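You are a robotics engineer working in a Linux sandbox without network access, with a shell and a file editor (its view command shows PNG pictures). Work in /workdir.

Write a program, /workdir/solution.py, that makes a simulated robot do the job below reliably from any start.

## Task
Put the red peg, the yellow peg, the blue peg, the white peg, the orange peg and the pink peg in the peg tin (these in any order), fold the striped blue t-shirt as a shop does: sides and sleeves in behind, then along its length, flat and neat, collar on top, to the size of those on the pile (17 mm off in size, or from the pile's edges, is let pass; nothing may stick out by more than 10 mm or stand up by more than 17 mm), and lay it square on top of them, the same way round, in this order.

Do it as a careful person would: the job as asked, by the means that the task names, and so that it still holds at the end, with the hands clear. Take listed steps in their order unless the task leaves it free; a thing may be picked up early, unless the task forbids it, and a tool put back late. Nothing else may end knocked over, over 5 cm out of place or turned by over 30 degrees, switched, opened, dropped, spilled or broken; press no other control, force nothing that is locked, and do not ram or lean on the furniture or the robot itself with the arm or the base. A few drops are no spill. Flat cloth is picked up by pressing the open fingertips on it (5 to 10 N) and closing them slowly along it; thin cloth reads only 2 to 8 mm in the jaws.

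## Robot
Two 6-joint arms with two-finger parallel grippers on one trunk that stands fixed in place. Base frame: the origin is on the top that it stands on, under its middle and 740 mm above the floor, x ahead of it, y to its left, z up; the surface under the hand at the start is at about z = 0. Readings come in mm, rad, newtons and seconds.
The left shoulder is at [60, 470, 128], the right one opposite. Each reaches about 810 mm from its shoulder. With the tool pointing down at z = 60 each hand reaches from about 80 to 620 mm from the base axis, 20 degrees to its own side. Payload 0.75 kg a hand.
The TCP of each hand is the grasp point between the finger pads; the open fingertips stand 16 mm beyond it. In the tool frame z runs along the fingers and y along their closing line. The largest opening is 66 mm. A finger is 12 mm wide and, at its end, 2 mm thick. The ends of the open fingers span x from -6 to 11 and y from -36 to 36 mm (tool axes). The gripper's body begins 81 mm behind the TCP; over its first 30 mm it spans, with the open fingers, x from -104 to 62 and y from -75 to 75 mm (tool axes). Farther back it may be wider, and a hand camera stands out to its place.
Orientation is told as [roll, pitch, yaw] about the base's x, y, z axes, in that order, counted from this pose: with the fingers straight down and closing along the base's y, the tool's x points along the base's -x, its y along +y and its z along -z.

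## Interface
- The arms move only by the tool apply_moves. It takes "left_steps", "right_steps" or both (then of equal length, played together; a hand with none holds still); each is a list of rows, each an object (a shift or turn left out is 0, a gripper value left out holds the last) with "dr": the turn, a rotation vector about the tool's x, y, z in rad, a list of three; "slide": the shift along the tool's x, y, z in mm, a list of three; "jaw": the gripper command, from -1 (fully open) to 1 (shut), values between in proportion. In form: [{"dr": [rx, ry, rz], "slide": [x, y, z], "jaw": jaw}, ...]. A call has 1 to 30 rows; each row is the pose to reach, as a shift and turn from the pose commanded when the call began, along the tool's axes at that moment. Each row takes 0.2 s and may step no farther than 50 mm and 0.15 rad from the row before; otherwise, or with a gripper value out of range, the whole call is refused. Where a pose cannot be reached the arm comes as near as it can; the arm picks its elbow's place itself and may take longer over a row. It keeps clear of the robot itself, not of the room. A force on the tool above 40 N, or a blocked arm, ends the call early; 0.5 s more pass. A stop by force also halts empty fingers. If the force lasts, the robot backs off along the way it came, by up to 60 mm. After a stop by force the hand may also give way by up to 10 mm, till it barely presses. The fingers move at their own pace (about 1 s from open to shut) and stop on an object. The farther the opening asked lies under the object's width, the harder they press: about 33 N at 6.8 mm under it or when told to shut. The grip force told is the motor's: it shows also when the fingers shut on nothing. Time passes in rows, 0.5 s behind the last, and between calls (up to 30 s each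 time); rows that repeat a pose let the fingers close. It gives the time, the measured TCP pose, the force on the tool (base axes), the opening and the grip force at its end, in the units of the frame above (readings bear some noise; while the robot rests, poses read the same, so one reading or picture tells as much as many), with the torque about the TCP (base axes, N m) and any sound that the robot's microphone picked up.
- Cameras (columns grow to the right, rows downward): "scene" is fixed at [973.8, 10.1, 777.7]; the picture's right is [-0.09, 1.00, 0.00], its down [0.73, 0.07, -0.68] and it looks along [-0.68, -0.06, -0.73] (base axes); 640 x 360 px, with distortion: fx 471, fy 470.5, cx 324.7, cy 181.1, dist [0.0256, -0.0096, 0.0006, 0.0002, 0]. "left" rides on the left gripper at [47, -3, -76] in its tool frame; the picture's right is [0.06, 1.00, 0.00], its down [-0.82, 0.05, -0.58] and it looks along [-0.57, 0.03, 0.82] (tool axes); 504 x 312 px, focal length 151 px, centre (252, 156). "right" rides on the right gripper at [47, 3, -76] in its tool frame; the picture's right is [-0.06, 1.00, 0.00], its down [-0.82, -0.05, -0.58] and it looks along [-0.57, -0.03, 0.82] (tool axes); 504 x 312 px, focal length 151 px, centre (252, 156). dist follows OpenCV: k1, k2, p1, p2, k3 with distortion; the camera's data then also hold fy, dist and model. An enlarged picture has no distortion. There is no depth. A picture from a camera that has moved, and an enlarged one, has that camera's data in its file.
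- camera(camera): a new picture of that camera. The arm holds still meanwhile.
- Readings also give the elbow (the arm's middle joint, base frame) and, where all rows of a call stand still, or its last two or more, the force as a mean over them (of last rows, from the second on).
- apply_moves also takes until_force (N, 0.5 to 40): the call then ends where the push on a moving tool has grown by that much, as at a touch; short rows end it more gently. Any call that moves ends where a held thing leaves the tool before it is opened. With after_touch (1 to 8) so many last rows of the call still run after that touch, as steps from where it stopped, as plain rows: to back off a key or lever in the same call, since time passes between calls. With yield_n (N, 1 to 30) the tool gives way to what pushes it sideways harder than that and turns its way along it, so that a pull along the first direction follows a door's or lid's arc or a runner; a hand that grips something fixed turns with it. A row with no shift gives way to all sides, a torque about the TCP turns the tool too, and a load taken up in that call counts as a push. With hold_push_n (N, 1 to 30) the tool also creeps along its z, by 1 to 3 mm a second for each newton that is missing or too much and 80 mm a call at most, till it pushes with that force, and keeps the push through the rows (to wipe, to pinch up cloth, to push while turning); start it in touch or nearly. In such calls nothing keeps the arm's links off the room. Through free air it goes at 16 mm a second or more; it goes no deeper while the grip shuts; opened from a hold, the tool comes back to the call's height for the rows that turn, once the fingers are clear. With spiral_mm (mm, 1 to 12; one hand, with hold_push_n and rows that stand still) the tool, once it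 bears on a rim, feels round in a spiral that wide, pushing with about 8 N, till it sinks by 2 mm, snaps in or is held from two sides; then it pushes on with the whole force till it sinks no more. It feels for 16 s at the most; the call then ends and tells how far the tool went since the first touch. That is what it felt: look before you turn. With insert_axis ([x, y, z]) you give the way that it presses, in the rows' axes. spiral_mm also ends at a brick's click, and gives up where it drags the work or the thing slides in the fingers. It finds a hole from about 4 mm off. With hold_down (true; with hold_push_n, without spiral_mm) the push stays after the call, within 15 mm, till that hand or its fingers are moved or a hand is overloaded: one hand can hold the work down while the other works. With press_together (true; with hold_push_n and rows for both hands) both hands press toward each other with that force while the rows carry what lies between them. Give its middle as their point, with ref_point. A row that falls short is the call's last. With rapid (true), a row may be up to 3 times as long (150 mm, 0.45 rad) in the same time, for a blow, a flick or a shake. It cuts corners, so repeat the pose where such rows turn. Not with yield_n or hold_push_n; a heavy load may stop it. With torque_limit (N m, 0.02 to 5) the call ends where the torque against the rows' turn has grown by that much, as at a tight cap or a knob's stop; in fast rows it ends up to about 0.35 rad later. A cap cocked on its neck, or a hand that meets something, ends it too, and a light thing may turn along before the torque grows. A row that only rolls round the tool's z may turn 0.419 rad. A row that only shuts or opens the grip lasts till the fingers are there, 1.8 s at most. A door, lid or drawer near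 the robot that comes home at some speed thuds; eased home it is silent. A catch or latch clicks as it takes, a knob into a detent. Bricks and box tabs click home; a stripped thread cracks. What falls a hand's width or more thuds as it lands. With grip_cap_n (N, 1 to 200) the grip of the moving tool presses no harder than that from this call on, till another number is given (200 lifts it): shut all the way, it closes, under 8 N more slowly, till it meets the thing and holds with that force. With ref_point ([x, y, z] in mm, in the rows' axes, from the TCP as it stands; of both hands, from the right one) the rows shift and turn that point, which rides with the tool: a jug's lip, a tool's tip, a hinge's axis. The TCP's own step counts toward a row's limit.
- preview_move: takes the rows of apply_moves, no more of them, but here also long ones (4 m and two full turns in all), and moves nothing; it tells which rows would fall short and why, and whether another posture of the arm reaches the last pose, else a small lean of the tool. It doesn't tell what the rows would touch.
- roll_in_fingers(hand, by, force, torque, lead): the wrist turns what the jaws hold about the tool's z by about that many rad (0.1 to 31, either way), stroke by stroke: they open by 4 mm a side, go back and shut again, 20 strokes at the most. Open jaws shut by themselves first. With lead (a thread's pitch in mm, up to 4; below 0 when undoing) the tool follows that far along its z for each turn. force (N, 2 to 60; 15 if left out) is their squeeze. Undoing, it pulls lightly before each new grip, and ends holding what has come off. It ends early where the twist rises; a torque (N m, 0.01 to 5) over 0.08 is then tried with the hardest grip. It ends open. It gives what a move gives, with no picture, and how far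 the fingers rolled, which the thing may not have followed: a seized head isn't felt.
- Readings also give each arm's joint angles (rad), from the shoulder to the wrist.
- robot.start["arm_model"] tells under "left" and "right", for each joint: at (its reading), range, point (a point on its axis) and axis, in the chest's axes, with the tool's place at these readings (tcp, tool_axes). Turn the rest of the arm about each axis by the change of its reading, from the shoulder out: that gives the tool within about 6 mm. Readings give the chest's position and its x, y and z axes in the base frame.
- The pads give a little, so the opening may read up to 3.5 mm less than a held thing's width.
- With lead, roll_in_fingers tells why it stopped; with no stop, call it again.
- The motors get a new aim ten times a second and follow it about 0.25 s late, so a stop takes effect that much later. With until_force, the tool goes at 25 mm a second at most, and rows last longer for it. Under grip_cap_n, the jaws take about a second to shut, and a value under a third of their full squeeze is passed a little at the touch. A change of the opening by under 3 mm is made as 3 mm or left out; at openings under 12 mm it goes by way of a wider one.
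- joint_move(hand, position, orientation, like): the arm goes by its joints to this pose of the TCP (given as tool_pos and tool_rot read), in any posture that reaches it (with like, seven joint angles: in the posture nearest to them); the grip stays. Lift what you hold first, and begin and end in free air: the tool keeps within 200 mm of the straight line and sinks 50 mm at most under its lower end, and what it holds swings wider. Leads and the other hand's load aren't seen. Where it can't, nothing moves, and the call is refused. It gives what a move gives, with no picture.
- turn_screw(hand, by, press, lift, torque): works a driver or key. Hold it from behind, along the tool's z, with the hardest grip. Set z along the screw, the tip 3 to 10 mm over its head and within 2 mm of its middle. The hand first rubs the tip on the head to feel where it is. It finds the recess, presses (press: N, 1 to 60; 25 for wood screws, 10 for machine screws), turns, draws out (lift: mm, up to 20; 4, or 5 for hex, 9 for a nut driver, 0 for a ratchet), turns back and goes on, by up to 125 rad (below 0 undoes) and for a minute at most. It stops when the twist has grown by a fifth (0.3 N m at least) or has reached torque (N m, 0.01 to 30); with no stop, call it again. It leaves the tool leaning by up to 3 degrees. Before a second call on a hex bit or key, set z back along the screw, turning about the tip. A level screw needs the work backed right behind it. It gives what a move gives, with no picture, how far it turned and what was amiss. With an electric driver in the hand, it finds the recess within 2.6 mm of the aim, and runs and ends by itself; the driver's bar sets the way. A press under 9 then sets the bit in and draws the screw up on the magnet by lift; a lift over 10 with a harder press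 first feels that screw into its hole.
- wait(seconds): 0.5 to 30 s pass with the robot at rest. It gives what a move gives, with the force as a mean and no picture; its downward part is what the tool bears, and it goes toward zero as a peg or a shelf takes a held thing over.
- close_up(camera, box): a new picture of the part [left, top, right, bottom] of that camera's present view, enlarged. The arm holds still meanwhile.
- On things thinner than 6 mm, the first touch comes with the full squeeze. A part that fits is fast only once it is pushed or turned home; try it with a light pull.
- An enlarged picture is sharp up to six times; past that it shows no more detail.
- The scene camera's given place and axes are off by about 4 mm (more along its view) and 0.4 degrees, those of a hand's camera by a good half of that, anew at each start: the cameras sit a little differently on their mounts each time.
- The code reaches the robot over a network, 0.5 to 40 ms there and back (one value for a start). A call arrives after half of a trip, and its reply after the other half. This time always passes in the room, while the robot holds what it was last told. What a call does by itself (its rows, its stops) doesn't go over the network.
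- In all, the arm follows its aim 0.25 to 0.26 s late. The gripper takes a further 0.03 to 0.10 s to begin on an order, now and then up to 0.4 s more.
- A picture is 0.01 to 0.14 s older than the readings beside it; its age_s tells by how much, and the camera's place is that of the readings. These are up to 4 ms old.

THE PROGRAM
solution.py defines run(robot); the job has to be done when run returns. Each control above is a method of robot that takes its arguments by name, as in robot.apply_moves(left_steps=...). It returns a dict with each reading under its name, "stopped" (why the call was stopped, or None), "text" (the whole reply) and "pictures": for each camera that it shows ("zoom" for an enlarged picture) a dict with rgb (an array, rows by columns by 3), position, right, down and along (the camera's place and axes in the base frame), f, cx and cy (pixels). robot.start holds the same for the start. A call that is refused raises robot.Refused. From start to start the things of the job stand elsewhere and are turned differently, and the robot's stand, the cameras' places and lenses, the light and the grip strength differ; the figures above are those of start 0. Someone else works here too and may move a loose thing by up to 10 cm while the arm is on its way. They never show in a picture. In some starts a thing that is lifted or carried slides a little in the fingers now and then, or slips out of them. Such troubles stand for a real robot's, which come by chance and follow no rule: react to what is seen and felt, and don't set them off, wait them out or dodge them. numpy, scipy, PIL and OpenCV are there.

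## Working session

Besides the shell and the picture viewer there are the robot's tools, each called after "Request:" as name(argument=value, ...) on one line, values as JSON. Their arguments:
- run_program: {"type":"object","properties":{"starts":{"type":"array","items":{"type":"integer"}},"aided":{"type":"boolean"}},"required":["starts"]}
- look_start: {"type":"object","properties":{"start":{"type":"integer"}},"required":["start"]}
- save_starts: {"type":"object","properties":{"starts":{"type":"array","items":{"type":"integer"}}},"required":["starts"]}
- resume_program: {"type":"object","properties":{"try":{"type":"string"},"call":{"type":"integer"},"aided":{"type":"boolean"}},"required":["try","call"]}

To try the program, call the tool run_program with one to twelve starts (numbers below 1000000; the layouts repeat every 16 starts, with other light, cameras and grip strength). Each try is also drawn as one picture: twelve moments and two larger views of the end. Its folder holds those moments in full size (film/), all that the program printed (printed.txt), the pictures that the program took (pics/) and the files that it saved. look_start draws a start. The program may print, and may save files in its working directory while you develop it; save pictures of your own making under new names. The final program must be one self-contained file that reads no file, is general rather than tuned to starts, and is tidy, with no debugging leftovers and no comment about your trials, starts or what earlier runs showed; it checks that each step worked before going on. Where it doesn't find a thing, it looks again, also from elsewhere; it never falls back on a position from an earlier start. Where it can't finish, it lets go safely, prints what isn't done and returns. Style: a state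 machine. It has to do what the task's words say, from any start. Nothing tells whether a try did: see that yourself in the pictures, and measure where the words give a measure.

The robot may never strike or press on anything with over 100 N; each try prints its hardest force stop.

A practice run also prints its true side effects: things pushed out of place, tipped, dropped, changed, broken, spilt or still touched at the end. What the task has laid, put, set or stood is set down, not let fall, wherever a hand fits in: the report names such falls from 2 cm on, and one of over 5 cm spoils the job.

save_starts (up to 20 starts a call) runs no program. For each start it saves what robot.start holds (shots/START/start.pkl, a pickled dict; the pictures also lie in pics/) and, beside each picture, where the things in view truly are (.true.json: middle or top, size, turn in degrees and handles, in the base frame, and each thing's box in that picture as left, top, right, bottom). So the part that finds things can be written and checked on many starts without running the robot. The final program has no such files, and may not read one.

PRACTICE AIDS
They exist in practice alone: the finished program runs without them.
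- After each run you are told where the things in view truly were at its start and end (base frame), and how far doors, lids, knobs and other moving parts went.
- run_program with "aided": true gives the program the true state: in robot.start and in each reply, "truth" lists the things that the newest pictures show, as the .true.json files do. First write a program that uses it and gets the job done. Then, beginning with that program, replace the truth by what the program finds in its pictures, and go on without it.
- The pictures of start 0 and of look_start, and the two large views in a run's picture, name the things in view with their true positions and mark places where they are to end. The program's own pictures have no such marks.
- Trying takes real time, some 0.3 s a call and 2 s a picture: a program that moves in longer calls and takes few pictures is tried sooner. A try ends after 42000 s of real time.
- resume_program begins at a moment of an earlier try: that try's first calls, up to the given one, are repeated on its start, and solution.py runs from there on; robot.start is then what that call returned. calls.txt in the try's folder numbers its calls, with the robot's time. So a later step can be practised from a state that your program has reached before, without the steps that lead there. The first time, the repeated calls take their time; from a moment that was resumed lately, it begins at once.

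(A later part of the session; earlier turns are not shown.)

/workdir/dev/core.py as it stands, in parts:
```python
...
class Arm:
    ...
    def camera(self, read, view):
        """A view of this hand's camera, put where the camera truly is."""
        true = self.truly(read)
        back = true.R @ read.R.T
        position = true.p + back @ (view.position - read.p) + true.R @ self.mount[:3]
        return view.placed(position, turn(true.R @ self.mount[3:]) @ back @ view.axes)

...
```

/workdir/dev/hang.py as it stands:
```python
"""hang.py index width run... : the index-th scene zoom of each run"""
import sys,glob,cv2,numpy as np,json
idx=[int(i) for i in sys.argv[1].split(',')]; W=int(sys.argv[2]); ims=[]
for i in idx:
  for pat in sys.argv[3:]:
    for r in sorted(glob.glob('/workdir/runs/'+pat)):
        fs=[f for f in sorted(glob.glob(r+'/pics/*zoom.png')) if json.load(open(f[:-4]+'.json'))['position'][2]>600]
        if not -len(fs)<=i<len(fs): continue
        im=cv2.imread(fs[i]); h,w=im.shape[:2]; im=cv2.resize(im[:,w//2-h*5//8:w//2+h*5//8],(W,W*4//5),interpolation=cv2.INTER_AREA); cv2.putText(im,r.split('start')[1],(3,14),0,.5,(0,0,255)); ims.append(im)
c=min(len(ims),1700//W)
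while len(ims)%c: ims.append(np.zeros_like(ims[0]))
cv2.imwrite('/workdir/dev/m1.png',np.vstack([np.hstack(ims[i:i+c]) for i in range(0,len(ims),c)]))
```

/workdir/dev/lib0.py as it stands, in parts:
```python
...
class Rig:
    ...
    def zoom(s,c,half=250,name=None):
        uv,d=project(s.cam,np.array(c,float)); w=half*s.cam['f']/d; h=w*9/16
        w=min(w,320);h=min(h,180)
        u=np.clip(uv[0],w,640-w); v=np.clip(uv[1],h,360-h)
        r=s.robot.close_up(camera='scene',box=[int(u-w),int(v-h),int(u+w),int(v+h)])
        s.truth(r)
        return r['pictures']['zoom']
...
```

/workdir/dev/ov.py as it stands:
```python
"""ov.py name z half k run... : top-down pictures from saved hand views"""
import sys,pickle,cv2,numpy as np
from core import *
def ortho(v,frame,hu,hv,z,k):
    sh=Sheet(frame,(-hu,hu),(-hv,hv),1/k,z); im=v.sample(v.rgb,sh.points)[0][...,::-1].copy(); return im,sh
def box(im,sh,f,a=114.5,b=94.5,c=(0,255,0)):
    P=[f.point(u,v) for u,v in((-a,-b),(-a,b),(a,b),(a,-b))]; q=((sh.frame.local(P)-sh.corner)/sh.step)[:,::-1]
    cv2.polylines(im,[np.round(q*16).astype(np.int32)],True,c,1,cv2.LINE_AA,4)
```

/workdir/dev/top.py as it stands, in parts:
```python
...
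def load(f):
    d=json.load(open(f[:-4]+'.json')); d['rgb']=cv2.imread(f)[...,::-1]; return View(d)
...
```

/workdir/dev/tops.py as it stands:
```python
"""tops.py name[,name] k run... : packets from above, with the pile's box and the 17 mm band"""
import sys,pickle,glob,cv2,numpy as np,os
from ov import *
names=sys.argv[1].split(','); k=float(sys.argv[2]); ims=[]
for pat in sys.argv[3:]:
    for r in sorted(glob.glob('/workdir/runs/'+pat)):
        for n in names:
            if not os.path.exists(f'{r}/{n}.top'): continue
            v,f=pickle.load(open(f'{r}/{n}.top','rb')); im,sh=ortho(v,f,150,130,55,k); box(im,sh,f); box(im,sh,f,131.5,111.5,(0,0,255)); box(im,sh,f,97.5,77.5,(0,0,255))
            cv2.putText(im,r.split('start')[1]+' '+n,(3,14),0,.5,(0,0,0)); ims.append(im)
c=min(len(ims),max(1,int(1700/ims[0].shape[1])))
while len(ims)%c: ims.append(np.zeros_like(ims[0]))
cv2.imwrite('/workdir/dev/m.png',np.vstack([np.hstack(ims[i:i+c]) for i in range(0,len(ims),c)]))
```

Request:
run_program(starts=[9,7,3,5,10,13,0,15,11,2,4,1], aided=true)

```text
start 9: the program ran to its end; ended at 339 s after 211 calls; force stops 0; side effects: none; picture: runs/025_start9/film.png
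truly, at the start (base frame, mm): peg middle [638.0, -274.0, 8.0], turned 95.0 degrees; tin top [250.0, -209.0, 4.0], turned 102.0 degrees; peg middle [586.0, -67.0, 8.0], turned -85.0 degrees; peg middle [581.0, -333.0, 8.0], turned 106.0 degrees; peg middle [572.0, -211.0, 8.0], turned 106.0 degrees; peg middle [397.0, -257.0, 8.0], turned -74.0 degrees; peg middle [428.0, -152.0, 8.0], turned 81.0 degrees; striped blue t-shirt middle [367.0, 137.0, 2.0], its own corners (two of the hem, then the upper outer ends) [[598.0, -26.0, 7.0], [598.0, 304.0, 2.0], [252.0, 389.0, 2.0], [253.0, -116.0, 3.0]], the middle of its top edge [164.0, 137.0, 2.0], 100% lying open; peg tin middle [250.0, -209.0, 25.0], turned 102.0 degrees
truly, at the end (base frame, mm): peg middle [254.0, -227.0, 29.0], turned 13.0 degrees; tin top [250.0, -209.0, 4.0], turned 102.0 degrees; peg middle [245.0, -191.0, 29.0], turned -168.0 degrees; peg middle [237.0, -212.0, 12.0], turned -78.0 degrees; peg middle [264.0, -205.0, 12.0], turned 101.0 degrees; peg middle [209.0, -221.0, 12.0], turned -78.0 degrees; peg middle [292.0, -200.0, 12.0], turned 101.0 degrees; striped blue t-shirt middle [424.0, 572.0, 53.0], its own corners (two of the hem, then the upper outer ends) [[365.0, 480.0, 50.0], [340.0, 530.0, 51.0], [371.0, 535.0, 49.0], [358.0, 601.0, 57.0]], the middle of its top edge [329.0, 510.0, 43.0], 27% lying open; folded cream t-shirt middle [419.0, 565.0, 31.0], turned 124.0 degrees; folded red t-shirt middle [420.0, 564.0, 10.0], turned 123.0 degrees; peg tin middle [250.0, -209.0, 25.0], turned 102.0 degrees
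Done.

start 7: the program ran to its end; ended at 325 s after 208 calls; force stops 0; side effects: none; picture: runs/025_start7/film.png
truly, at the start (base frame, mm): peg middle [627.0, -329.0, 8.0], turned 77.0 degrees; tin top [334.0, -294.0, 4.0], turned 100.0 degrees; peg middle [604.0, -167.0, 8.0], turned -83.0 degrees; peg middle [576.0, -376.0, 8.0], turned 84.0 degrees; peg middle [456.0, -167.0, 8.0], turned 93.0 degrees; peg middle [525.0, -332.0, 8.0], turned 97.0 degrees; peg middle [512.0, -174.0, 8.0], turned 109.0 degrees; striped blue t-shirt middle [384.0, 100.0, 2.0], its own corners (two of the hem, then the upper outer ends) [[615.0, -67.0, 2.0], [616.0, 266.0, 2.0], [269.0, 352.0, 3.0], [269.0, -152.0, 3.0]], the middle of its top edge [181.0, 100.0, 2.0], 100% lying open; peg tin middle [334.0, -294.0, 25.0], turned 100.0 degrees
truly, at the end (base frame, mm): peg middle [336.0, -312.0, 29.0], turned 10.0 degrees; tin top [334.0, -294.0, 4.0], turned 100.0 degrees; peg middle [342.0, -271.0, 29.0], turned -169.0 degrees; peg middle [317.0, -299.0, 12.0], turned 97.0 degrees; peg middle [375.0, -289.0, 12.0], turned 100.0 degrees; peg middle [289.0, -304.0, 12.0], turned 97.0 degrees; peg middle [345.0, -292.0, 12.0], turned 99.0 degrees; striped blue t-shirt middle [490.0, 472.0, 52.0], its own corners (two of the hem, then the upper outer ends) [[400.0, 405.0, 48.0], [380.0, 520.0, 53.0], [447.0, 444.0, 46.0], [431.0, 516.0, 58.0]], the middle of its top edge [381.0, 454.0, 43.0], 29% lying open; peg tin middle [334.0, -294.0, 25.0], turned 100.0 degrees; folded cream t-shirt middle [486.0, 476.0, 31.0], turned 94.0 degrees; folded red t-shirt middle [481.0, 469.0, 10.0], turned 93.0 degrees
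Done.

start 3: the program ran to its end; ended at 335 s after 214 calls; force stops 0; side effects: none; picture: runs/025_start3/film.png
truly, at the start (base frame, mm): peg middle [566.0, -247.0, 8.0], turned -76.0 degrees; tin top [292.0, -224.0, 4.0], turned 122.0 degrees; peg middle [570.0, -87.0, 8.0], turned -101.0 degrees; peg middle [511.0, -267.0, 8.0], turned 86.0 degrees; peg middle [516.0, -79.0, 8.0], turned 103.0 degrees; peg middle [426.0, -243.0, 8.0], turned -91.0 degrees; peg middle [427.0, -23.0, 8.0], turned 80.0 degrees; striped blue t-shirt middle [334.0, 200.0, 2.0], its own corners (two of the hem, then the upper outer ends) [[565.0, 33.0, 2.0], [566.0, 366.0, 2.0], [219.0, 452.0, 3.0], [219.0, -52.0, 3.0]], the middle of its top edge [131.0, 200.0, 2.0], 100% lying open; peg tin middle [292.0, -224.0, 25.0], turned 122.0 degrees
truly, at the end (base frame, mm): peg middle [271.0, -225.0, 12.0], turned -53.0 degrees; tin top [284.0, -216.0, 4.0], turned 127.0 degrees; peg middle [269.0, -201.0, 29.0], turned -143.0 degrees; peg middle [319.0, -190.0, 12.0], turned 127.0 degrees; peg middle [292.0, -232.0, 29.0], turned 35.0 degrees; peg middle [246.0, -243.0, 12.0], turned -52.0 degrees; peg middle [294.0, -205.0, 12.0], turned 127.0 degrees; striped blue t-shirt middle [395.0, 637.0, 52.0], its own corners (two of the hem, then the upper outer ends) [[331.0, 562.0, 49.0], [283.0, 626.0, 46.0], [366.0, 576.0, 52.0], [321.0, 632.0, 54.0]], the middle of its top edge [301.0, 583.0, 43.0], 29% lying open; folded cream t-shirt middle [390.0, 632.0, 31.0], turned 120.0 degrees; folded red t-shirt middle [390.0, 635.0, 10.0], turned 120.0 degrees; peg tin middle [284.0, -216.0, 25.0], turned 127.0 degrees
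Done.

start 5: the program ran to its end; ended at 306 s after 199 calls; force stops 0; side effects: none; picture: runs/025_start5/film.png
truly, at the start (base frame, mm): peg middle [620.0, -318.0, 8.0], turned 88.0 degrees; tin top [282.0, -254.0, 4.0], turned 125.0 degrees; peg middle [591.0, -67.0, 8.0], turned -79.0 degrees; peg middle [612.0, -221.0, 8.0], turned 79.0 degrees; peg middle [546.0, -176.0, 8.0], turned 90.0 degrees; peg middle [430.0, -209.0, 8.0], turned -89.0 degrees; peg middle [462.0, -67.0, 8.0], turned 143.0 degrees; striped blue t-shirt middle [384.0, 150.0, 2.0], its own corners (two of the hem, then the upper outer ends) [[615.0, -17.0, 2.0], [616.0, 316.0, 2.0], [269.0, 402.0, 3.0], [269.0, -102.0, 3.0]], the middle of its top edge [181.0, 150.0, 2.0], 100% lying open; peg tin middle [282.0, -254.0, 25.0], turned 125.0 degrees
truly, at the end (base frame, mm): peg middle [292.0, -246.0, 12.0], turned 126.0 degrees; tin top [282.0, -254.0, 4.0], turned 125.0 degrees; peg middle [273.0, -235.0, 29.0], turned -144.0 degrees; peg middle [291.0, -270.0, 29.0], turned 33.0 degrees; peg middle [317.0, -230.0, 12.0], turned 121.0 degrees; peg middle [244.0, -281.0, 12.0], turned -58.0 degrees; peg middle [267.0, -264.0, 12.0], turned -56.0 degrees; striped blue t-shirt middle [366.0, 575.0, 52.0], its own corners (two of the hem, then the upper outer ends) [[249.0, 572.0, 47.0], [289.0, 637.0, 49.0], [304.0, 581.0, 47.0], [347.0, 642.0, 57.0]], the middle of its top edge [263.0, 623.0, 43.0], 29% lying open; folded cream t-shirt middle [358.0, 579.0, 31.0], turned 65.0 degrees; peg tin middle [282.0, -254.0, 25.0], turned 125.0 degrees; folded red t-shirt middle [348.0, 574.0, 10.0], turned 63.0 degrees
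Done.

start 10: the program ran to its end; ended at 335 s after 210 calls; force stops 0; side effects: none; picture: runs/025_start10/film.png
truly, at the start (base frame, mm): peg middle [565.0, -211.0, 8.0], turned 87.0 degrees; tin top [200.0, -184.0, 4.0], turned 89.0 degrees; peg middle [546.0, -28.0, 8.0], turned 98.0 degrees; peg middle [505.0, -253.0, 8.0], turned 81.0 degrees; peg middle [525.0, -141.0, 8.0], turned 88.0 degrees; peg middle [338.0, -148.0, 8.0], turned -105.0 degrees; peg middle [446.0, -47.0, 8.0], turned 68.0 degrees; striped blue t-shirt middle [334.0, 200.0, 2.0], its own corners (two of the hem, then the upper outer ends) [[565.0, 33.0, 2.0], [566.0, 366.0, 2.0], [219.0, 452.0, 3.0], [219.0, -52.0, 3.0]], the middle of its top edge [131.0, 200.0, 2.0], 100% lying open; peg tin middle [200.0, -184.0, 25.0], turned 89.0 degrees
truly, at the end (base frame, mm): peg middle [186.0, -184.0, 12.0], turned 89.0 degrees; tin top [200.0, -184.0, 4.0], turned 89.0 degrees; peg middle [201.0, -163.0, 29.0], turned 0.0 degrees; peg middle [244.0, -185.0, 12.0], turned 89.0 degrees; peg middle [215.0, -183.0, 12.0], turned 91.0 degrees; peg middle [156.0, -184.0, 12.0], turned -88.0 degrees; peg middle [197.0, -202.0, 29.0], turned -1.0 degrees; striped blue t-shirt middle [418.0, 577.0, 52.0], its own corners (two of the hem, then the upper outer ends) [[327.0, 513.0, 47.0], [315.0, 594.0, 51.0], [348.0, 555.0, 48.0], [368.0, 608.0, 55.0]], the middle of its top edge [310.0, 554.0, 45.0], 30% lying open; folded cream t-shirt middle [407.0, 574.0, 31.0], turned 98.0 degrees; folded red t-shirt middle [402.0, 564.0, 10.0], turned 97.0 degrees; peg tin middle [200.0, -184.0, 25.0], turned 89.0 degrees
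check_packet: the shirt reaches [-0.0, 4.0, 10.0, 12.0] mm beyond the pile's edges
check_packet: the shirt reaches [-0.0, 4.0, 10.0, 12.0] mm beyond the pile's edges
Not done: lay the folded shirt square on the pile

start 13: the program ran to its end; ended at 329 s after 208 calls; force stops 0; side effects: none; picture: runs/025_start13/film.png
truly, at the start (base frame, mm): peg middle [611.0, -312.0, 8.0], turned 79.0 degrees; tin top [357.0, -237.0, 4.0], turned 78.0 degrees; peg middle [536.0, -67.0, 8.0], turned -113.0 degrees; peg middle [562.0, -327.0, 8.0], turned 84.0 degrees; peg middle [624.0, -85.0, 8.0], turned 70.0 degrees; peg middle [571.0, -206.0, 8.0], turned -116.0 degrees; peg middle [485.0, -77.0, 8.0], turned 92.0 degrees; striped blue t-shirt middle [407.0, 142.0, 2.0], its own corners (two of the hem, then the upper outer ends) [[642.0, -20.0, 2.0], [635.0, 313.0, 2.0], [288.0, 392.0, 2.0], [297.0, -113.0, 3.0]], the middle of its top edge [204.0, 138.0, 2.0], 100% lying open; peg tin middle [357.0, -237.0, 25.0], turned 78.0 degrees
truly, at the end (base frame, mm): peg middle [397.0, -245.0, 12.0], turned 80.0 degrees; tin top [357.0, -237.0, 4.0], turned 78.0 degrees; peg middle [368.0, -257.0, 29.0], turned 168.0 degrees; peg middle [310.0, -228.0, 12.0], turned 79.0 degrees; peg middle [362.0, -214.0, 29.0], turned -11.0 degrees; peg middle [340.0, -233.0, 12.0], turned -102.0 degrees; peg middle [370.0, -241.0, 12.0], turned 79.0 degrees; striped blue t-shirt middle [428.0, 577.0, 52.0], its own corners (two of the hem, then the upper outer ends) [[332.0, 518.0, 52.0], [327.0, 588.0, 49.0], [382.0, 528.0, 52.0], [359.0, 595.0, 56.0]], the middle of its top edge [325.0, 534.0, 51.0], 29% lying open; folded cream t-shirt middle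 [421.0, 575.0, 31.0], turned 107.0 degrees; folded red t-shirt middle [417.0, 566.0, 10.0], turned 105.0 degrees; peg tin middle [357.0, -237.0, 25.0], turned 78.0 degrees
Done.

start 0: the program ran to its end; ended at 329 s after 211 calls; force stops 0; side effects: none; picture: runs/025_start0/film.png
truly, at the start (base frame, mm): peg middle [577.0, -238.0, 8.0], turned -145.0 degrees; tin top [216.0, -165.0, 4.0], turned 92.0 degrees; peg middle [515.0, -13.0, 8.0], turned -68.0 degrees; peg middle [398.0, -289.0, 8.0], turned 73.0 degrees; peg middle [399.0, -114.0, 8.0], turned 79.0 degrees; peg middle [506.0, -268.0, 8.0], turned -100.0 degrees; peg middle [341.0, -158.0, 8.0], turned 75.0 degrees; striped blue t-shirt middle [334.0, 200.0, 2.0], its own corners (two of the hem, then the upper outer ends) [[565.0, 33.0, 2.0], [566.0, 366.0, 2.0], [219.0, 452.0, 3.0], [219.0, -52.0, 3.0]], the middle of its top edge [131.0, 200.0, 2.0], 100% lying open; peg tin middle [216.0, -165.0, 25.0], turned 92.0 degrees
truly, at the end (base frame, mm): peg middle [207.0, -181.0, 29.0], turned -178.0 degrees; tin top [211.0, -165.0, 4.0], turned 92.0 degrees; peg middle [209.0, -143.0, 29.0], turned -179.0 degrees; peg middle [168.0, -166.0, 12.0], turned 91.0 degrees; peg middle [195.0, -166.0, 12.0], turned 92.0 degrees; peg middle [224.0, -163.0, 12.0], turned -89.0 degrees; peg middle [252.0, -164.0, 12.0], turned 94.0 degrees; striped blue t-shirt middle [410.0, 593.0, 53.0], its own corners (two of the hem, then the upper outer ends) [[303.0, 528.0, 48.0], [302.0, 646.0, 51.0], [368.0, 607.0, 46.0], [381.0, 654.0, 55.0]], the middle of its top edge [300.0, 615.0, 47.0], 29% lying open; folded cream t-shirt middle [404.0, 590.0, 31.0], turned 85.0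 degrees; folded red t-shirt middle [397.0, 591.0, 10.0], turned 84.0 degrees; peg tin middle [211.0, -165.0, 25.0], turned 92.0 degrees
pick_peg: the yellow peg is not where it was seen
Done.

start 15: the program ran to its end; ended at 343 s after 215 calls; force stops 0; side effects: none; picture: runs/025_start15/film.png
truly, at the start (base frame, mm): peg middle [569.0, -291.0, 8.0], turned 51.0 degrees; tin top [174.0, -209.0, 4.0], turned 83.0 degrees; peg middle [570.0, -152.0, 8.0], turned -90.0 degrees; peg middle [395.0, -225.0, 8.0], turned 74.0 degrees; peg middle [516.0, -72.0, 8.0], turned 88.0 degrees; peg middle [406.0, -329.0, 8.0], turned -52.0 degrees; peg middle [465.0, -195.0, 8.0], turned 98.0 degrees; striped blue t-shirt middle [334.0, 150.0, 2.0], its own corners (two of the hem, then the upper outer ends) [[565.0, -17.0, 2.0], [566.0, 316.0, 2.0], [219.0, 402.0, 3.0], [219.0, -102.0, 3.0]], the middle of its top edge [131.0, 150.0, 2.0], 100% lying open; peg tin middle [174.0, -209.0, 25.0], turned 83.0 degrees
truly, at the end (base frame, mm): peg middle [188.0, -211.0, 12.0], turned 84.0 degrees; tin top [174.0, -209.0, 4.0], turned 83.0 degrees; peg middle [183.0, -229.0, 29.0], turned 174.0 degrees; peg middle [216.0, -214.0, 12.0], turned 83.0 degrees; peg middle [177.0, -188.0, 29.0], turned -6.0 degrees; peg middle [127.0, -203.0, 12.0], turned 81.0 degrees; peg middle [155.0, -205.0, 12.0], turned 79.0 degrees; striped blue t-shirt middle [322.0, 578.0, 53.0], its own corners (two of the hem, then the upper outer ends) [[198.0, 541.0, 53.0], [242.0, 658.0, 48.0], [275.0, 613.0, 53.0], [302.0, 640.0, 55.0]], the middle of its top edge [211.0, 604.0, 43.0], 29% lying open; folded cream t-shirt middle [317.0, 579.0, 31.0], turned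 75.0 degrees; folded red t-shirt middle [308.0, 581.0, 10.0], turned 74.0 degrees; peg tin middle [174.0, -209.0, 25.0], turned 83.0 degrees
Done.

start 11: the program ran to its end; ended at 322 s after 206 calls; force stops 0; side effects: none; picture: runs/025_start11/film.png
truly, at the start (base frame, mm): peg middle [548.0, -251.0, 8.0], turned -93.0 degrees; tin top [293.0, -233.0, 4.0], turned 61.0 degrees; peg middle [555.0, -116.0, 8.0], turned -101.0 degrees; peg middle [501.0, -251.0, 8.0], turned 81.0 degrees; peg middle [507.0, -151.0, 8.0], turned 97.0 degrees; peg middle [450.0, -288.0, 8.0], turned -87.0 degrees; peg middle [392.0, -59.0, 8.0], turned 69.0 degrees; striped blue t-shirt middle [334.0, 200.0, 2.0], its own corners (two of the hem, then the upper outer ends) [[565.0, 33.0, 2.0], [565.0, 366.0, 2.0], [219.0, 452.0, 3.0], [219.0, -52.0, 3.0]], the middle of its top edge [131.0, 200.0, 2.0], 100% lying open; peg tin middle [293.0, -233.0, 25.0], turned 61.0 degrees
truly, at the end (base frame, mm): peg middle [307.0, -242.0, 12.0], turned -119.0 degrees; tin top [293.0, -233.0, 4.0], turned 61.0 degrees; peg middle [316.0, -223.0, 29.0], turned 152.0 degrees; peg middle [331.0, -254.0, 12.0], turned 64.0 degrees; peg middle [284.0, -249.0, 29.0], turned -28.0 degrees; peg middle [257.0, -213.0, 12.0], turned -120.0 degrees; peg middle [282.0, -225.0, 12.0], turned 62.0 degrees; striped blue t-shirt middle [322.0, 605.0, 53.0], its own corners (two of the hem, then the upper outer ends) [[215.0, 543.0, 46.0], [222.0, 651.0, 49.0], [279.0, 608.0, 47.0], [272.0, 652.0, 56.0]], the middle of its top edge [214.0, 615.0, 44.0], 28% lying open; folded cream t-shirt middle [313.0, 610.0, 31.0], turned 85.0 degrees; folded red t-shirt middle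 [303.0, 610.0, 10.0], turned 84.0 degrees; peg tin middle [293.0, -233.0, 25.0], turned 61.0 degrees
Done.

start 2: the program ran to its end; ended at 320 s after 206 calls; force stops 0; side effects: none; picture: runs/025_start2/film.png
truly, at the start (base frame, mm): peg middle [560.0, -265.0, 8.0], turned 81.0 degrees; tin top [279.0, -174.0, 4.0], turned 126.0 degrees; peg middle [465.0, -18.0, 8.0], turned -86.0 degrees; peg middle [567.0, -147.0, 8.0], turned 63.0 degrees; peg middle [502.0, -179.0, 8.0], turned 75.0 degrees; peg middle [431.0, -256.0, 8.0], turned -88.0 degrees; peg middle [439.0, -115.0, 8.0], turned 91.0 degrees; striped blue t-shirt middle [334.0, 200.0, 2.0], its own corners (two of the hem, then the upper outer ends) [[565.0, 33.0, 2.0], [566.0, 366.0, 2.0], [219.0, 452.0, 3.0], [219.0, -52.0, 3.0]], the middle of its top edge [131.0, 200.0, 2.0], 100% lying open; peg tin middle [279.0, -174.0, 25.0], turned 126.0 degrees
truly, at the end (base frame, mm): peg middle [290.0, -167.0, 12.0], turned 127.0 degrees; tin top [279.0, -174.0, 4.0], turned 126.0 degrees; peg middle [264.0, -158.0, 29.0], turned -143.0 degrees; peg middle [288.0, -191.0, 29.0], turned 35.0 degrees; peg middle [265.0, -184.0, 12.0], turned 125.0 degrees; peg middle [242.0, -202.0, 12.0], turned -55.0 degrees; peg middle [314.0, -153.0, 12.0], turned 126.0 degrees; striped blue t-shirt middle [406.0, 598.0, 52.0], its own corners (two of the hem, then the upper outer ends) [[331.0, 511.0, 47.0], [296.0, 612.0, 46.0], [364.0, 559.0, 47.0], [324.0, 577.0, 48.0]], the middle of its top edge [298.0, 579.0, 43.0], 29% lying open; folded cream t-shirt middle [400.0, 599.0, 31.0], turned 107.0 degrees; folded red t-shirt middle [398.0, 590.0, 10.0], turned 106.0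 degrees; peg tin middle [279.0, -174.0, 25.0], turned 126.0 degrees
check_packet: the shirt reaches [0.0, 2.0, 20.0, 6.0] mm beyond the pile's edges
check_packet: the shirt reaches [0.0, 2.0, 20.0, 6.0] mm beyond the pile's edges
Not done: lay the folded shirt square on the pile

start 4: the program ran to its end; ended at 329 s after 212 calls; force stops 0; side effects: none; picture: runs/025_start4/film.png
truly, at the start (base frame, mm): peg middle [558.0, -262.0, 8.0], turned 71.0 degrees; tin top [201.0, -198.0, 4.0], turned 83.0 degrees; peg middle [564.0, -126.0, 8.0], turned -116.0 degrees; peg middle [385.0, -116.0, 8.0], turned 99.0 degrees; peg middle [525.0, -28.0, 8.0], turned 93.0 degrees; peg middle [412.0, -292.0, 8.0], turned -109.0 degrees; peg middle [460.0, -41.0, 8.0], turned 93.0 degrees; striped blue t-shirt middle [334.0, 200.0, 2.0], its own corners (two of the hem, then the upper outer ends) [[565.0, 33.0, 2.0], [566.0, 366.0, 2.0], [219.0, 452.0, 3.0], [219.0, -52.0, 3.0]], the middle of its top edge [131.0, 200.0, 2.0], 100% lying open; peg tin middle [201.0, -198.0, 25.0], turned 83.0 degrees
truly, at the end (base frame, mm): peg middle [187.0, -195.0, 12.0], turned 84.0 degrees; tin top [201.0, -198.0, 4.0], turned 83.0 degrees; peg middle [199.0, -216.0, 29.0], turned 173.0 degrees; peg middle [246.0, -202.0, 12.0], turned 84.0 degrees; peg middle [211.0, -178.0, 29.0], turned -6.0 degrees; peg middle [160.0, -194.0, 12.0], turned -96.0 degrees; peg middle [216.0, -200.0, 12.0], turned 83.0 degrees; striped blue t-shirt middle [373.0, 617.0, 53.0], its own corners (two of the hem, then the upper outer ends) [[291.0, 545.0, 48.0], [268.0, 647.0, 46.0], [326.0, 618.0, 47.0], [300.0, 633.0, 55.0]], the middle of its top edge [261.0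, 605.0, 43.0], 29% lying open; folded cream t-shirt middle [363.0, 620.0, 31.0], turned 98.0 degrees; folded red t-shirt middle [358.0, 608.0, 10.0], turned 98.0 degrees; peg tin middle [201.0, -198.0, 25.0], turned 83.0 degrees
Done.

start 1: the program ran to its end; ended at 331 s after 207 calls; force stops 0; side effects: none; picture: runs/025_start1/film.png
truly, at the start (base frame, mm): peg middle [572.0, -274.0, 8.0], turned -136.0 degrees; tin top [210.0, -227.0, 4.0], turned 117.0 degrees; peg middle [491.0, -62.0, 8.0], turned -113.0 degrees; peg middle [496.0, -305.0, 8.0], turned 96.0 degrees; peg middle [402.0, -191.0, 8.0], turned 99.0 degrees; peg middle [364.0, -312.0, 8.0], turned -119.0 degrees; peg middle [467.0, -206.0, 8.0], turned 84.0 degrees; striped blue t-shirt middle [313.0, 146.0, 2.0], its own corners (two of the hem, then the upper outer ends) [[542.0, -24.0, 2.0], [547.0, 309.0, 2.0], [202.0, 400.0, 3.0], [195.0, -105.0, 3.0]], the middle of its top edge [110.0, 149.0, 2.0], 100% lying open; peg tin middle [210.0, -227.0, 25.0], turned 117.0 degrees
truly, at the end (base frame, mm): peg middle [217.0, -246.0, 29.0], turned -153.0 degrees; tin top [210.0, -227.0, 4.0], turned 117.0 degrees; peg middle [200.0, -209.0, 29.0], turned -152.0 degrees; peg middle [195.0, -233.0, 12.0], turned 115.0 degrees; peg middle [248.0, -207.0, 12.0], turned 117.0 degrees; peg middle [171.0, -247.0, 12.0], turned -61.0 degrees; peg middle [222.0, -220.0, 12.0], turned 118.0 degrees; striped blue t-shirt middle [326.0, 591.0, 53.0], its own corners (two of the hem, then the upper outer ends) [[260.0, 496.0, 48.0], [219.0, 572.0, 47.0], [268.0, 574.0, 46.0], [263.0, 625.0, 55.0]], the middle of its top edge [231.0, 530.0, 43.0], 28% lying open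; folded cream t-shirt middle [319.0, 589.0, 31.0], turned 119.0 degrees; folded red t-shirt middle [318.0, 586.0, 10.0], turned 118.0 degrees; peg tin middle [210.0, -227.0, 25.0], turned 117.0 degrees
Done.
```

```bash
cd /workdir/dev && for s in 9 3 10 0 11 4 7 5 13 15 2 1; do r=../runs/025_start$s; echo "== $s $(grep -h 'margin\|measure_strip\|measure_packet' $r/log.txt | head -4 | tr -s ' ' | tr '\n' ' ') w: $(sed -n '/^fold_onto_pile/,$p' $r/log.txt | grep -o ' w=.*' | head -4 | tr -d '\n')"; grep -h 'R s0\|R s1\|R p[03]' $r/log.txt | sed 's/neck.*cor/cor/' | tr -d ',' | cut -c1-200; done; python3 tops.py p3 1.05 025_start9 025_start3 025_start10 025_start0 025_start11 025_start4 025_start7 025_start5 025_start13 025_start15 025_start2 025_start1; python3 hang.py 3 280 025_start9 025_start3 025_start10 025_start0 025_start11 025_start4 025_start7 025_start5 025_start13 025_start15 025_start2 025_start1; python3 -c "
import cv2,numpy as np
a,b=cv2.imread('m.png'),cv2.imread('m1.png'); b=cv2.resize(b,(a.shape[1],b.shape[0]*a.shape[1]//b.shape[1])); cv2.imwrite('m.png',np.vstack([a,b]))"
```

```text
== 9 margin 30.0  measure_strip (549,43,-0) 419.0 171.0  measure_strip (550,45,1) 417.0 174.0  measure_packet [-0.5 0.5 -6.5 -1.5]  w:  w=8.0 w=7.5 w=7.2 w=7.0
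  R s0 top 22.0 own [[-2 -19 2] [-7 8 1] [-342 -75 1] [-342 69 6]] cor [[-6 -83] [-6 85] [-434 75] [-425 -81]]
  R s1 top 21.0 own [[-4 -20 2] [-9 8 1] [-342 -72 1] [-342 71 5]] cor [[-9 -87] [-8 87] [-432 77] [-425 -81]]
  R p0 top 76.0 own [[-92 -37 50] [-83 18 55] [-55 4 49] [-28 68 57]] cor [[104 -78] [111 86] [-97 97] [-99 -81]]
  R p3 top 73.0 own [[-92 -38 50] [-83 17 53] [-56 3 48] [-29 65 56]] cor [[106 -80] [113 85] [-98 95] [-99 -81]]
== 3 margin 30.0  measure_strip (553,51,1) 419.0 171.0  measure_strip (553,50,1) 414.0 175.0  measure_packet [-3.5 3.5 5.5 7.5]  w:  w=7.3 w=7.1 w=6.7 w=6.6
  R s0 top 25.0 own [[-13 -41 2] [-7 10 1] [-349 -80 1] [-348 65 5]] cor [[-21 -97] [-6 80] [-433 77] [-431 -88]]
  R s1 top 19.0 own [[-14 -42 2] [-8 10 1] [-348 -78 1] [-349 67 5]] cor [[-28 -105] [-7 79] [-433 77] [-429 -88]]
  R p0 top 74.0 own [[-88 -33 49] [-97 47 47] [-52 -39 53] [-61 32 56]] cor [[103 76] [-92 101] [-93 -105] [101 -85]]
  R p3 top 68.0 own [[-90 -34 49] [-98 47 46] [-52 -39 52] [-62 31 54]] cor [[107 74] [-93 98] [-91 -107] [105 -84]]
== 10 margin 30.0  measure_strip (552,40,-1) 420.0 181.0  measure_strip (551,37,-1) 415.0 186.0  measure_packet [-0.5 4.5 9.5 12.5]  w:  w=7.6 w=7.6 w=6.5 w=7.2
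  R s0 top 28.0 own [[-7 -36 2] [-14 7 1] [-350 -62 1] [-348 60 12]] cor [[-12 -87] [-8 78] [-429 84] [-425 -92]]
  R s1 top 23.0 own [[-6 -33 2] [-16 11 1] [-349 -60 1] [-348 63 12]] cor [[-15 -89] [-10 80] [-427 87] [-422 -97]]
  R p0 top 80.0 own [[-91 -49 47] [-92 32 52] [-64 -11 48] [-38 39 55]] cor [[104 -84] [106 88] [-87 100] [-86 -103]]
  R p3 top 71.0 own [[-92 -50 47] [-92 32 51] [-65 -11 48] [-38 38 55]] cor [[104 -94] [108 88] [-88 98] [-87 -104]]
== 0 margin 30.0  measure_strip (559,40,-0) 415.0 178.0  measure_strip (557,40,1) 410.0 186.0  measure_packet [ 2.5 -2.5 3.5 3.5]  w:  w=6.5 w=7.0 w=4.9 w=6.5
  R s0 top 31.0 own [[-14 -45 2] [-3 35 2] [-338 -78 1] [-347 61 5]] cor [[-14 -92] [-8 94] [-431 80] [-428 -83]]
  R s1 top 28.0 own [[-14 -47 2] [-5 38 2] [-336 -76 1] [-346 63 5]] cor [[-19 -99] [-8 97] [-429 80] [-425 -88]]
  R p0 top 74.0 own [[-100 -69 48] [-109 47 50] [-40 14 47] [-31 63 55]] cor [[93 -88] [98 92] [-99 95] [-87 -109]]
  R p3 top 70.0 own [[-99 -70 48] [-109 48 51] [-40 12 46] [-31 61 55]] cor [[95 -91] [101 92] [-98 95] [-88 -109]]
== 11 margin 30.0  measure_strip (551,40,-1) 415.0 177.0  measure_strip (549,38,-1) 411.0 186.0  measure_packet [-2.5 2.5 13.5 -5.5]  w:  w=6.4 w=7.7 w=6.1 w=7.2
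  R s0 top 25.0 own [[-7 -44 2] [-7 44 2] [-338 -75 1] [-345 69 6]] cor [[-10 -92] [-16 102] [-432 77] [-427 -84]]
  R s1 top 18.0 own [[-9 -45 2] [-9 46 2] [-335 -71 1] [-343 71 5]] cor [[-17 105] [-429 78] [-426 -83] [-14 -101]]
  R p0 top 75.0 own [[-94 -68 46] [-95 37 50] [-36 -2 46] [-44 46 60]] cor [[106 -81] [98 92] [-95 92] [-87 -103]]
  R p3 top 72.0 own [[-95 -71 46] [-96 36 49] [-36 -3 47] [-46 42 56]] cor [[104 -87] [100 93] [-96 87] [-85 -106]]
== 4 margin 30.0  measure_strip (558,38,-0) 416.0 178.0  measure_strip (555,34,-0) 413.0 186.0  measure_packet [-1.5 2.5 12.5 -1.5]  w:  w=7.4 w=6.5 w=6.7 w=6.0
  R s0 top 28.0 own [[-5 -50 2] [1 21 2] [-334 -80 1] [-343 64 5]] cor [[-9 -96] [-2 89] [-427 79] [-426 -82]]
  R s1 top 22.0 own [[-4 -49 2] [-1 24 2] [-330 -79 1] [-342 64 5]] cor [[-9 -96] [-2 91] [-424 82] [-419 -85]]
  R p0 top 75.0 own [[-81 -59 48] [-84 44 46] [-35 5 55] [-55 27 59]] cor [[114 -83] [103 89] [-89 95] [-82 -111]]
  R p3 top 70.0 own [[-81 -62 48] [-86 42 46] [-33 4 48] [-56 24 55]] cor [[110 -90] [105 91] [-92 92] [-81 -114]]
== 7 margin 22.0  measure_strip (545,41,-1) 422.0 173.0  measure_strip (545,41,-0) 419.0 179.0  measure_packet [ 8.5 -2.5 11.5 1.5]  w:  w=6.5 w=6.0 w=4.0 w=6.0
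  R s0 top 23.0 own [[-5 -31 2] [-9 25 2] [-345 -74 1] [-347 66 7]] cor [[-9 -89] [-13 89] [-451 51] [-430 -81]]
  R s1 top 21.0 own [[-9 -31 2] [-11 24 2] [-346 -72 1] [-347 67 5]] cor [[-18 -94] [-14 88] [-434 68] [-425 -88]]
  R p0 top 79.0 own [[-94 -61 47] [-103 55 52] [-47 -28 47] [-52 47 62]] cor [[103 -86] [96 88] [-98 97] [-92 -109]]
  R p3 top 69.0 own [[-94 -62 48] [-103 54 53] [-44 -27 46] [-53 45 58]] cor [[107 -85] [97 88] [-98 96] [-94 -107]]
== 5 margin 22.0  measure_strip (548,39,-1) 421.0 165.0  measure_strip (548,35,-1) 416.0 174.0  measure_packet [2.5 0.5 1.5 2.5]  w:  w=6.7 w=6.7 w=6.0 w=6.2
  R s0 top 29.0 own [[-5 -24 10] [-12 5 1] [-354 -79 1] [-345 66 7]] cor [[-11 -80] [-10 75] [-433 76] [-449 -65]]
  R s1 top 23.0 own [[-9 -23 8] [-14 11 1] [-353 -77 1] [-346 67 6]] cor [[-14 -86] [-12 82] [-430 78] [-426 -89]]
  R p0 top 78.0 own [[-99 -54 46] [-90 21 49] [-54 -24 47] [-40 50 65]] cor [[101 88] [-96 95] [-97 -98] [94 -91]]
  R p3 top 70.0 own [[-99 -55 47] [-90 21 49] [-54 -24 47] [-40 49 57]] cor [[105 86] [-96 95] [-97 -98] [100 -92]]
== 13 margin 22.0  measure_strip (547,48,-0) 422.0 169.0  measure_strip (546,45,-1) 417.0 174.0  measure_packet [-0.5 0.5 7.5 5.5]  w:  w=5.9 w=7.6 w=4.6 w=6.9
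  R s0 top 24.0 own [[-10 -15 2] [-13 4 2] [-360 -72 1] [-348 62 5]] cor [[-7 -75] [-10 75] [-433 76] [-429 -88]]
  R s1 top 21.0 own [[-7 -23 2] [-13 8 2] [-357 -71 1] [-347 63 5]] cor [[-14 -88] [-11 79] [-426 79] [-426 -92]]
  R p0 top 81.0 own [[-105 -30 52] [-89 35 50] [-54 -37 55] [-56 34 59]] cor [[101 79] [-90 96] [-91 -107] [96 -88]]
  R p3 top 69.0 own [[-106 -33 52] [-90 34 49] [-55 -39 52] [-57 32 55]] cor [[98 -93] [106 82] [-91 90] [-91 -107]]
== 15 margin 22.0  measure_strip (551,43,-1) 419.5 174.0  measure_strip (552,44,0) 419.0 180.0  measure_packet [ 4.5 -3.5 0.5 8.5]  w:  w=7.2 w=6.0 w=4.6 w=5.3
  R s0 top 25.0 own [[-5 -36 2] [-10 27 2] [-341 -81 1] [-342 66 5]] cor [[-11 -89] [-14 90] [-436 76] [-430 -80]]
  R s1 top 20.0 own [[-6 -37 2] [-12 26 2] [-343 -79 1] [-343 68 5]] cor [[-16 -96] [-16 91] [-436 76] [-432 -83]]
  R p0 top 76.0 own [[-110 -67 53] [-97 58 48] [-54 23 54] [-35 57 56]] cor [[91 -89] [97 85] [-112 79] [-99 -100]]
  R p3 top 72.0 own [[-110 -67 54] [-98 57 48] [-54 23 53] [-34 55 55]] cor [[94 -91] [102 87] [-112 76] [-99 -101]]
== 2 margin 22.0  measure_strip (556,47,1) 420.0 166.0  measure_strip (553,42,0) 413.0 175.0  measure_packet [ 0.5 2.5 19.5 6.5]  w:  w=7.2 w=4.2 w=6.6 w=4.0
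  R s0 top 27.0 own [[-11 -44 2] [-8 31 2] [-341 -86 1] [-343 60 6]] cor [[-14 -91] [-18 89] [-431 78] [-431 -84]]
  R s1 top 21.0 own [[-9 -46 2] [-10 39 2] [-336 -84 1] [-341 59 5]] cor [[-17 -101] [-23 97] [-428 77] [-423 -87]]
  R p0 top 77.0 own [[-93 -63 47] [-93 41 46] [-46 -30 46] [-78 1 48]] cor [[107 78] [-91 102] [-87 -114] [101 -83]]
  R p3 top 71.0 own [[-93 -65 47] [-94 41 46] [-47 -30 47] [-79 0 48]] cor [[108 82] [-94 99] [-85 -116] [107 -81]]
== 1 margin 22.0  measure_strip (550,47,0) 425.0 170.0  measure_strip (548,42,-0) 418.5 178.0  measure_packet [ 1.5 0.5 2.5 -6.5]  w:  w=6.6 w=6.7 w=5.0 w=4.6
  R s0 top 21.0 own [[-12 -26 2] [-13 16 1] [-351 -75 1] [-353 68 8]] cor [[-19 -86] [-13 87] [-436 81] [-435 -80]]
  R s1 top 19.0 own [[-14 -25 2] [-13 23 1] [-349 -73 1] [-353 69 5]] cor [[-19 -93] [-14 93] [-435 79] [-428 -87]]
  R p0 top 75.0 own [[-103 -51 48] [-105 35 47] [-60 13 46] [-40 62 56]] cor [[99 -78] [95 86] [-112 81] [-102 -93]]
  R p3 top 72.0 own [[-103 -52 48] [-105 34 47] [-60 13 46] [-40 61 55]] cor [[101 -80] [97 82] [-113 79] [-102 -94]]
```

View /workdir/dev/m.png

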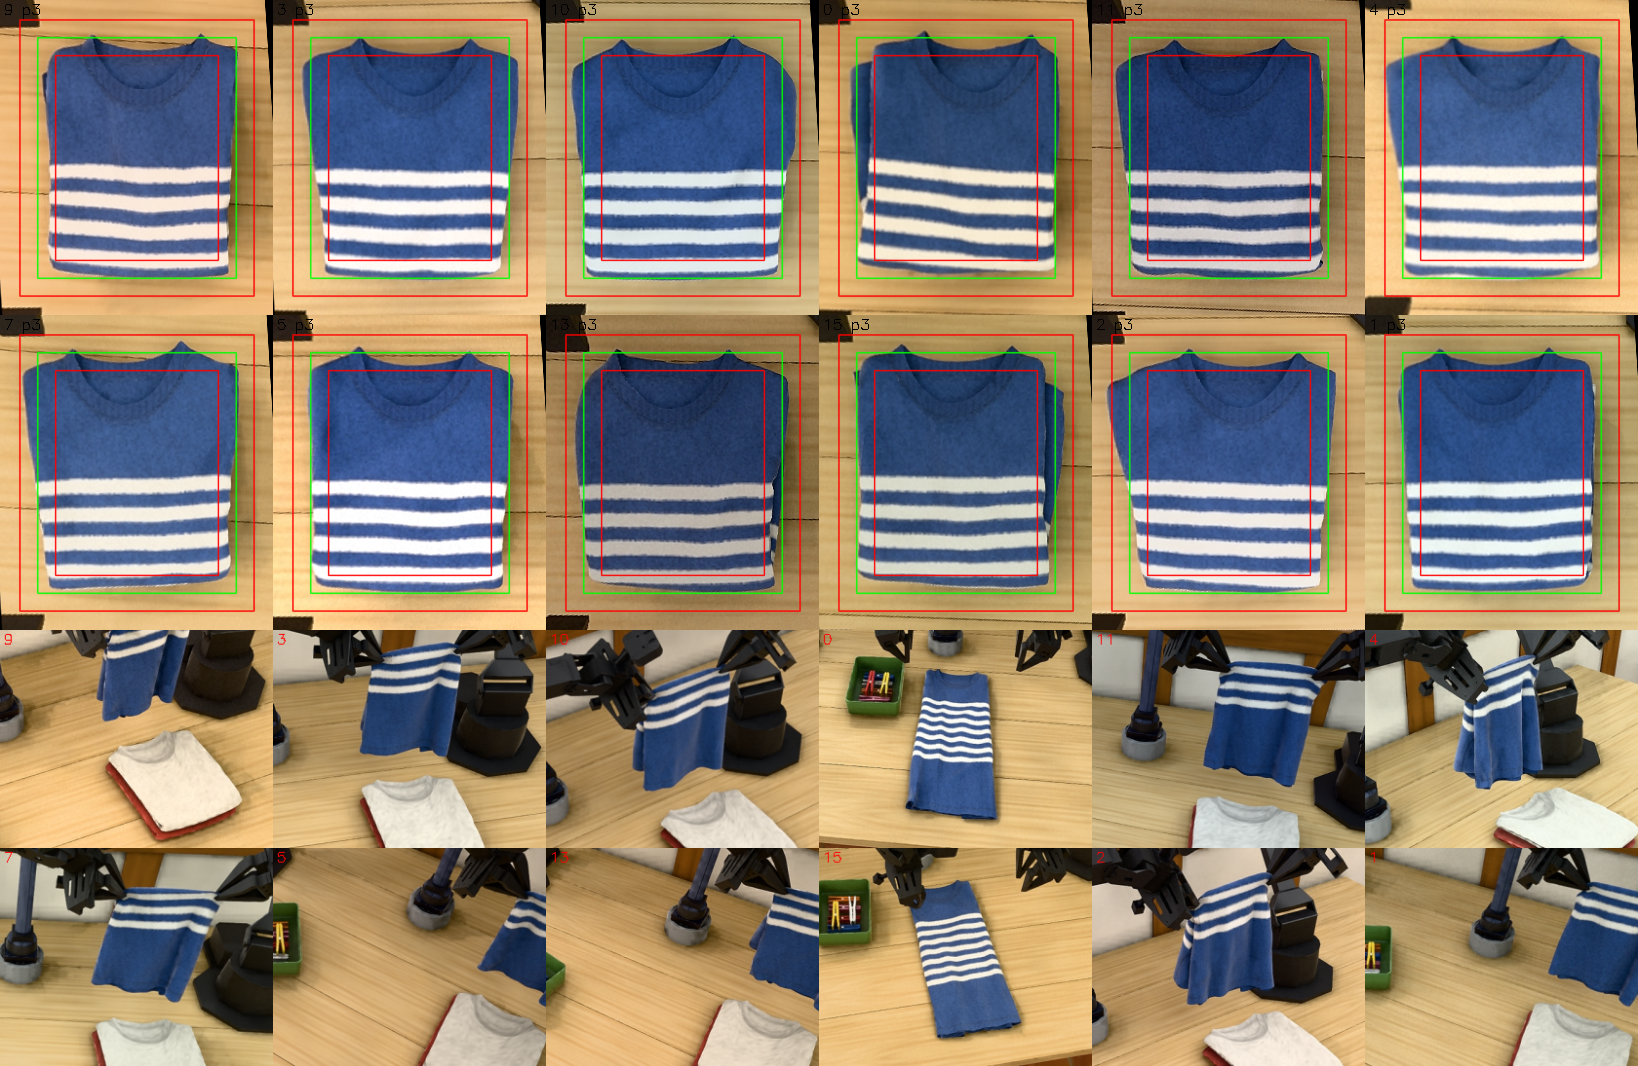

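```bash
cd /workdir/dev && for s in 9 1 15 0 5 11 13 7 10 3 4 2; do r=../runs/025_start$s; echo "== $s $(grep -h 'measure_packet' $r/log.txt | head -1 | tr -s ' ') $(grep -h 'R hang' $r/log.txt | tr -d ',' | cut -c9-200)"; done; python3 - <<'E'
import glob,cv2,json,numpy as np
ims=[]
for s in (9,0,15,11,7,10,3,4,2):
    fs=[f for f in sorted(glob.glob(f'/workdir/runs/025_start{s}/pics/*zoom.png')) if json.load(open(f[:-4]+'.json'))['position'][2]>600]
    im=cv2.imread(fs[-4]); h,w=im.shape[:2]; im=cv2.resize(im[:,w//2-h*5//8:w//2+h*5//8],(500,400),interpolation=cv2.INTER_AREA); cv2.putText(im,str(s),(3,14),0,.5,(0,0,255)); ims.append(im)
cv2.imwrite('m1.png',np.vstack([np.hstack(ims[i:i+3]) for i in (0,3,6)]))
E
```

```text
== 9  measure_packet [-0.5 0.5 -6.5 -1.5]  top 291.0 own [[-141 -28 76] [-141 13 84] [-133 3 113] [-179 71 164]] neck [-201 9 82] cor [[-130 -77] [-145 86] [-204 94] [-187 -64]]
== 1  measure_packet [ 1.5 0.5 2.5 -6.5]  top 288.0 own [[-171 -43 72] [-154 27 69] [-148 13 116] [-193 64 159]] neck [-196 -3 78] cor [[-114 63] [-218 83] [-215 -80] [-128 -88]]
== 15  measure_packet [ 4.5 -3.5 0.5 8.5]  top 292.0 own [[-171 -49 61] [-152 59 71] [-147 27 117] [-182 67 166]] neck [-195 12 80] cor [[-98 72] [-223 84] [-226 -57] [-146 -87]]
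== 0  measure_packet [ 2.5 -2.5 3.5 3.5]  top 295.0 own [[-155 -51 76] [-167 28 68] [-135 14 138] [-174 63 165]] neck [-186 14 84] cor [[-119 -84] [-148 88] [-208 85] [-211 -54]]
== 5  measure_packet [2.5 0.5 1.5 2.5]  top 289.0 own [[-158 -48 73] [-148 15 80] [-140 -19 120] [-189 50 152]] neck [-193 -1 80] cor [[-110 59] [-220 84] [-218 -74] [-122 -84]]
== 11  measure_packet [-2.5 2.5 13.5 -5.5]  top 295.0 own [[-155 -48 73] [-145 28 74] [-130 1 135] [-172 54 147]] neck [-182 15 85] cor [[-131 -86] [-104 72] [-213 88] [-212 -62]]
== 13  measure_packet [-0.5 0.5 7.5 5.5]  top 290.0 own [[-153 -27 67] [-141 31 83] [-160 -33 123] [-166 39 130]] neck [-181 -11 79] cor [[-145 -84] [-90 70] [-215 73] [-215 -88]]
== 7  measure_packet [ 8.5 -2.5 11.5 1.5]  top 289.0 own [[-164 -49 75] [-146 50 67] [-146 -22 123] [-171 56 139]] neck [-184 -2 77] cor [[-98 56] [-200 86] [-226 -64] [-144 -94]]
== 10  measure_packet [-0.5 4.5 9.5 12.5]  top 289.0 own [[-132 -47 77] [-151 24 75] [-138 -14 110] [-165 32 136]] neck [-171 -6 77] cor [[-127 -89] [-118 68] [-200 99] [-200 -81]]
== 3  measure_packet [-3.5 3.5 5.5 7.5]  top 289.0 own [[-143 -23 77] [-149 43 66] [-143 -30 118] [-165 31 111]] neck [-175 10 75] cor [[-97 65] [-189 105] [-225 -48] [-134 -83]]
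== 4  measure_packet [-1.5 2.5 12.5 -1.5]  top 289.0 own [[-144 -47 81] [-137 19 66] [-119 -10 122] [-165 32 122]] neck [-172 5 76] cor [[-90 45] [-196 88] [-205 -72] [-109 -80]]
== 2  measure_packet [ 0.5 2.5 19.5 6.5]  top 294.0 own [[-155 -48 76] [-142 38 71] [-134 -22 125] [-165 10 105]] neck [-179 16 79] cor [[-95 74] [-209 85] [-211 -75] [-136 -89]]
```

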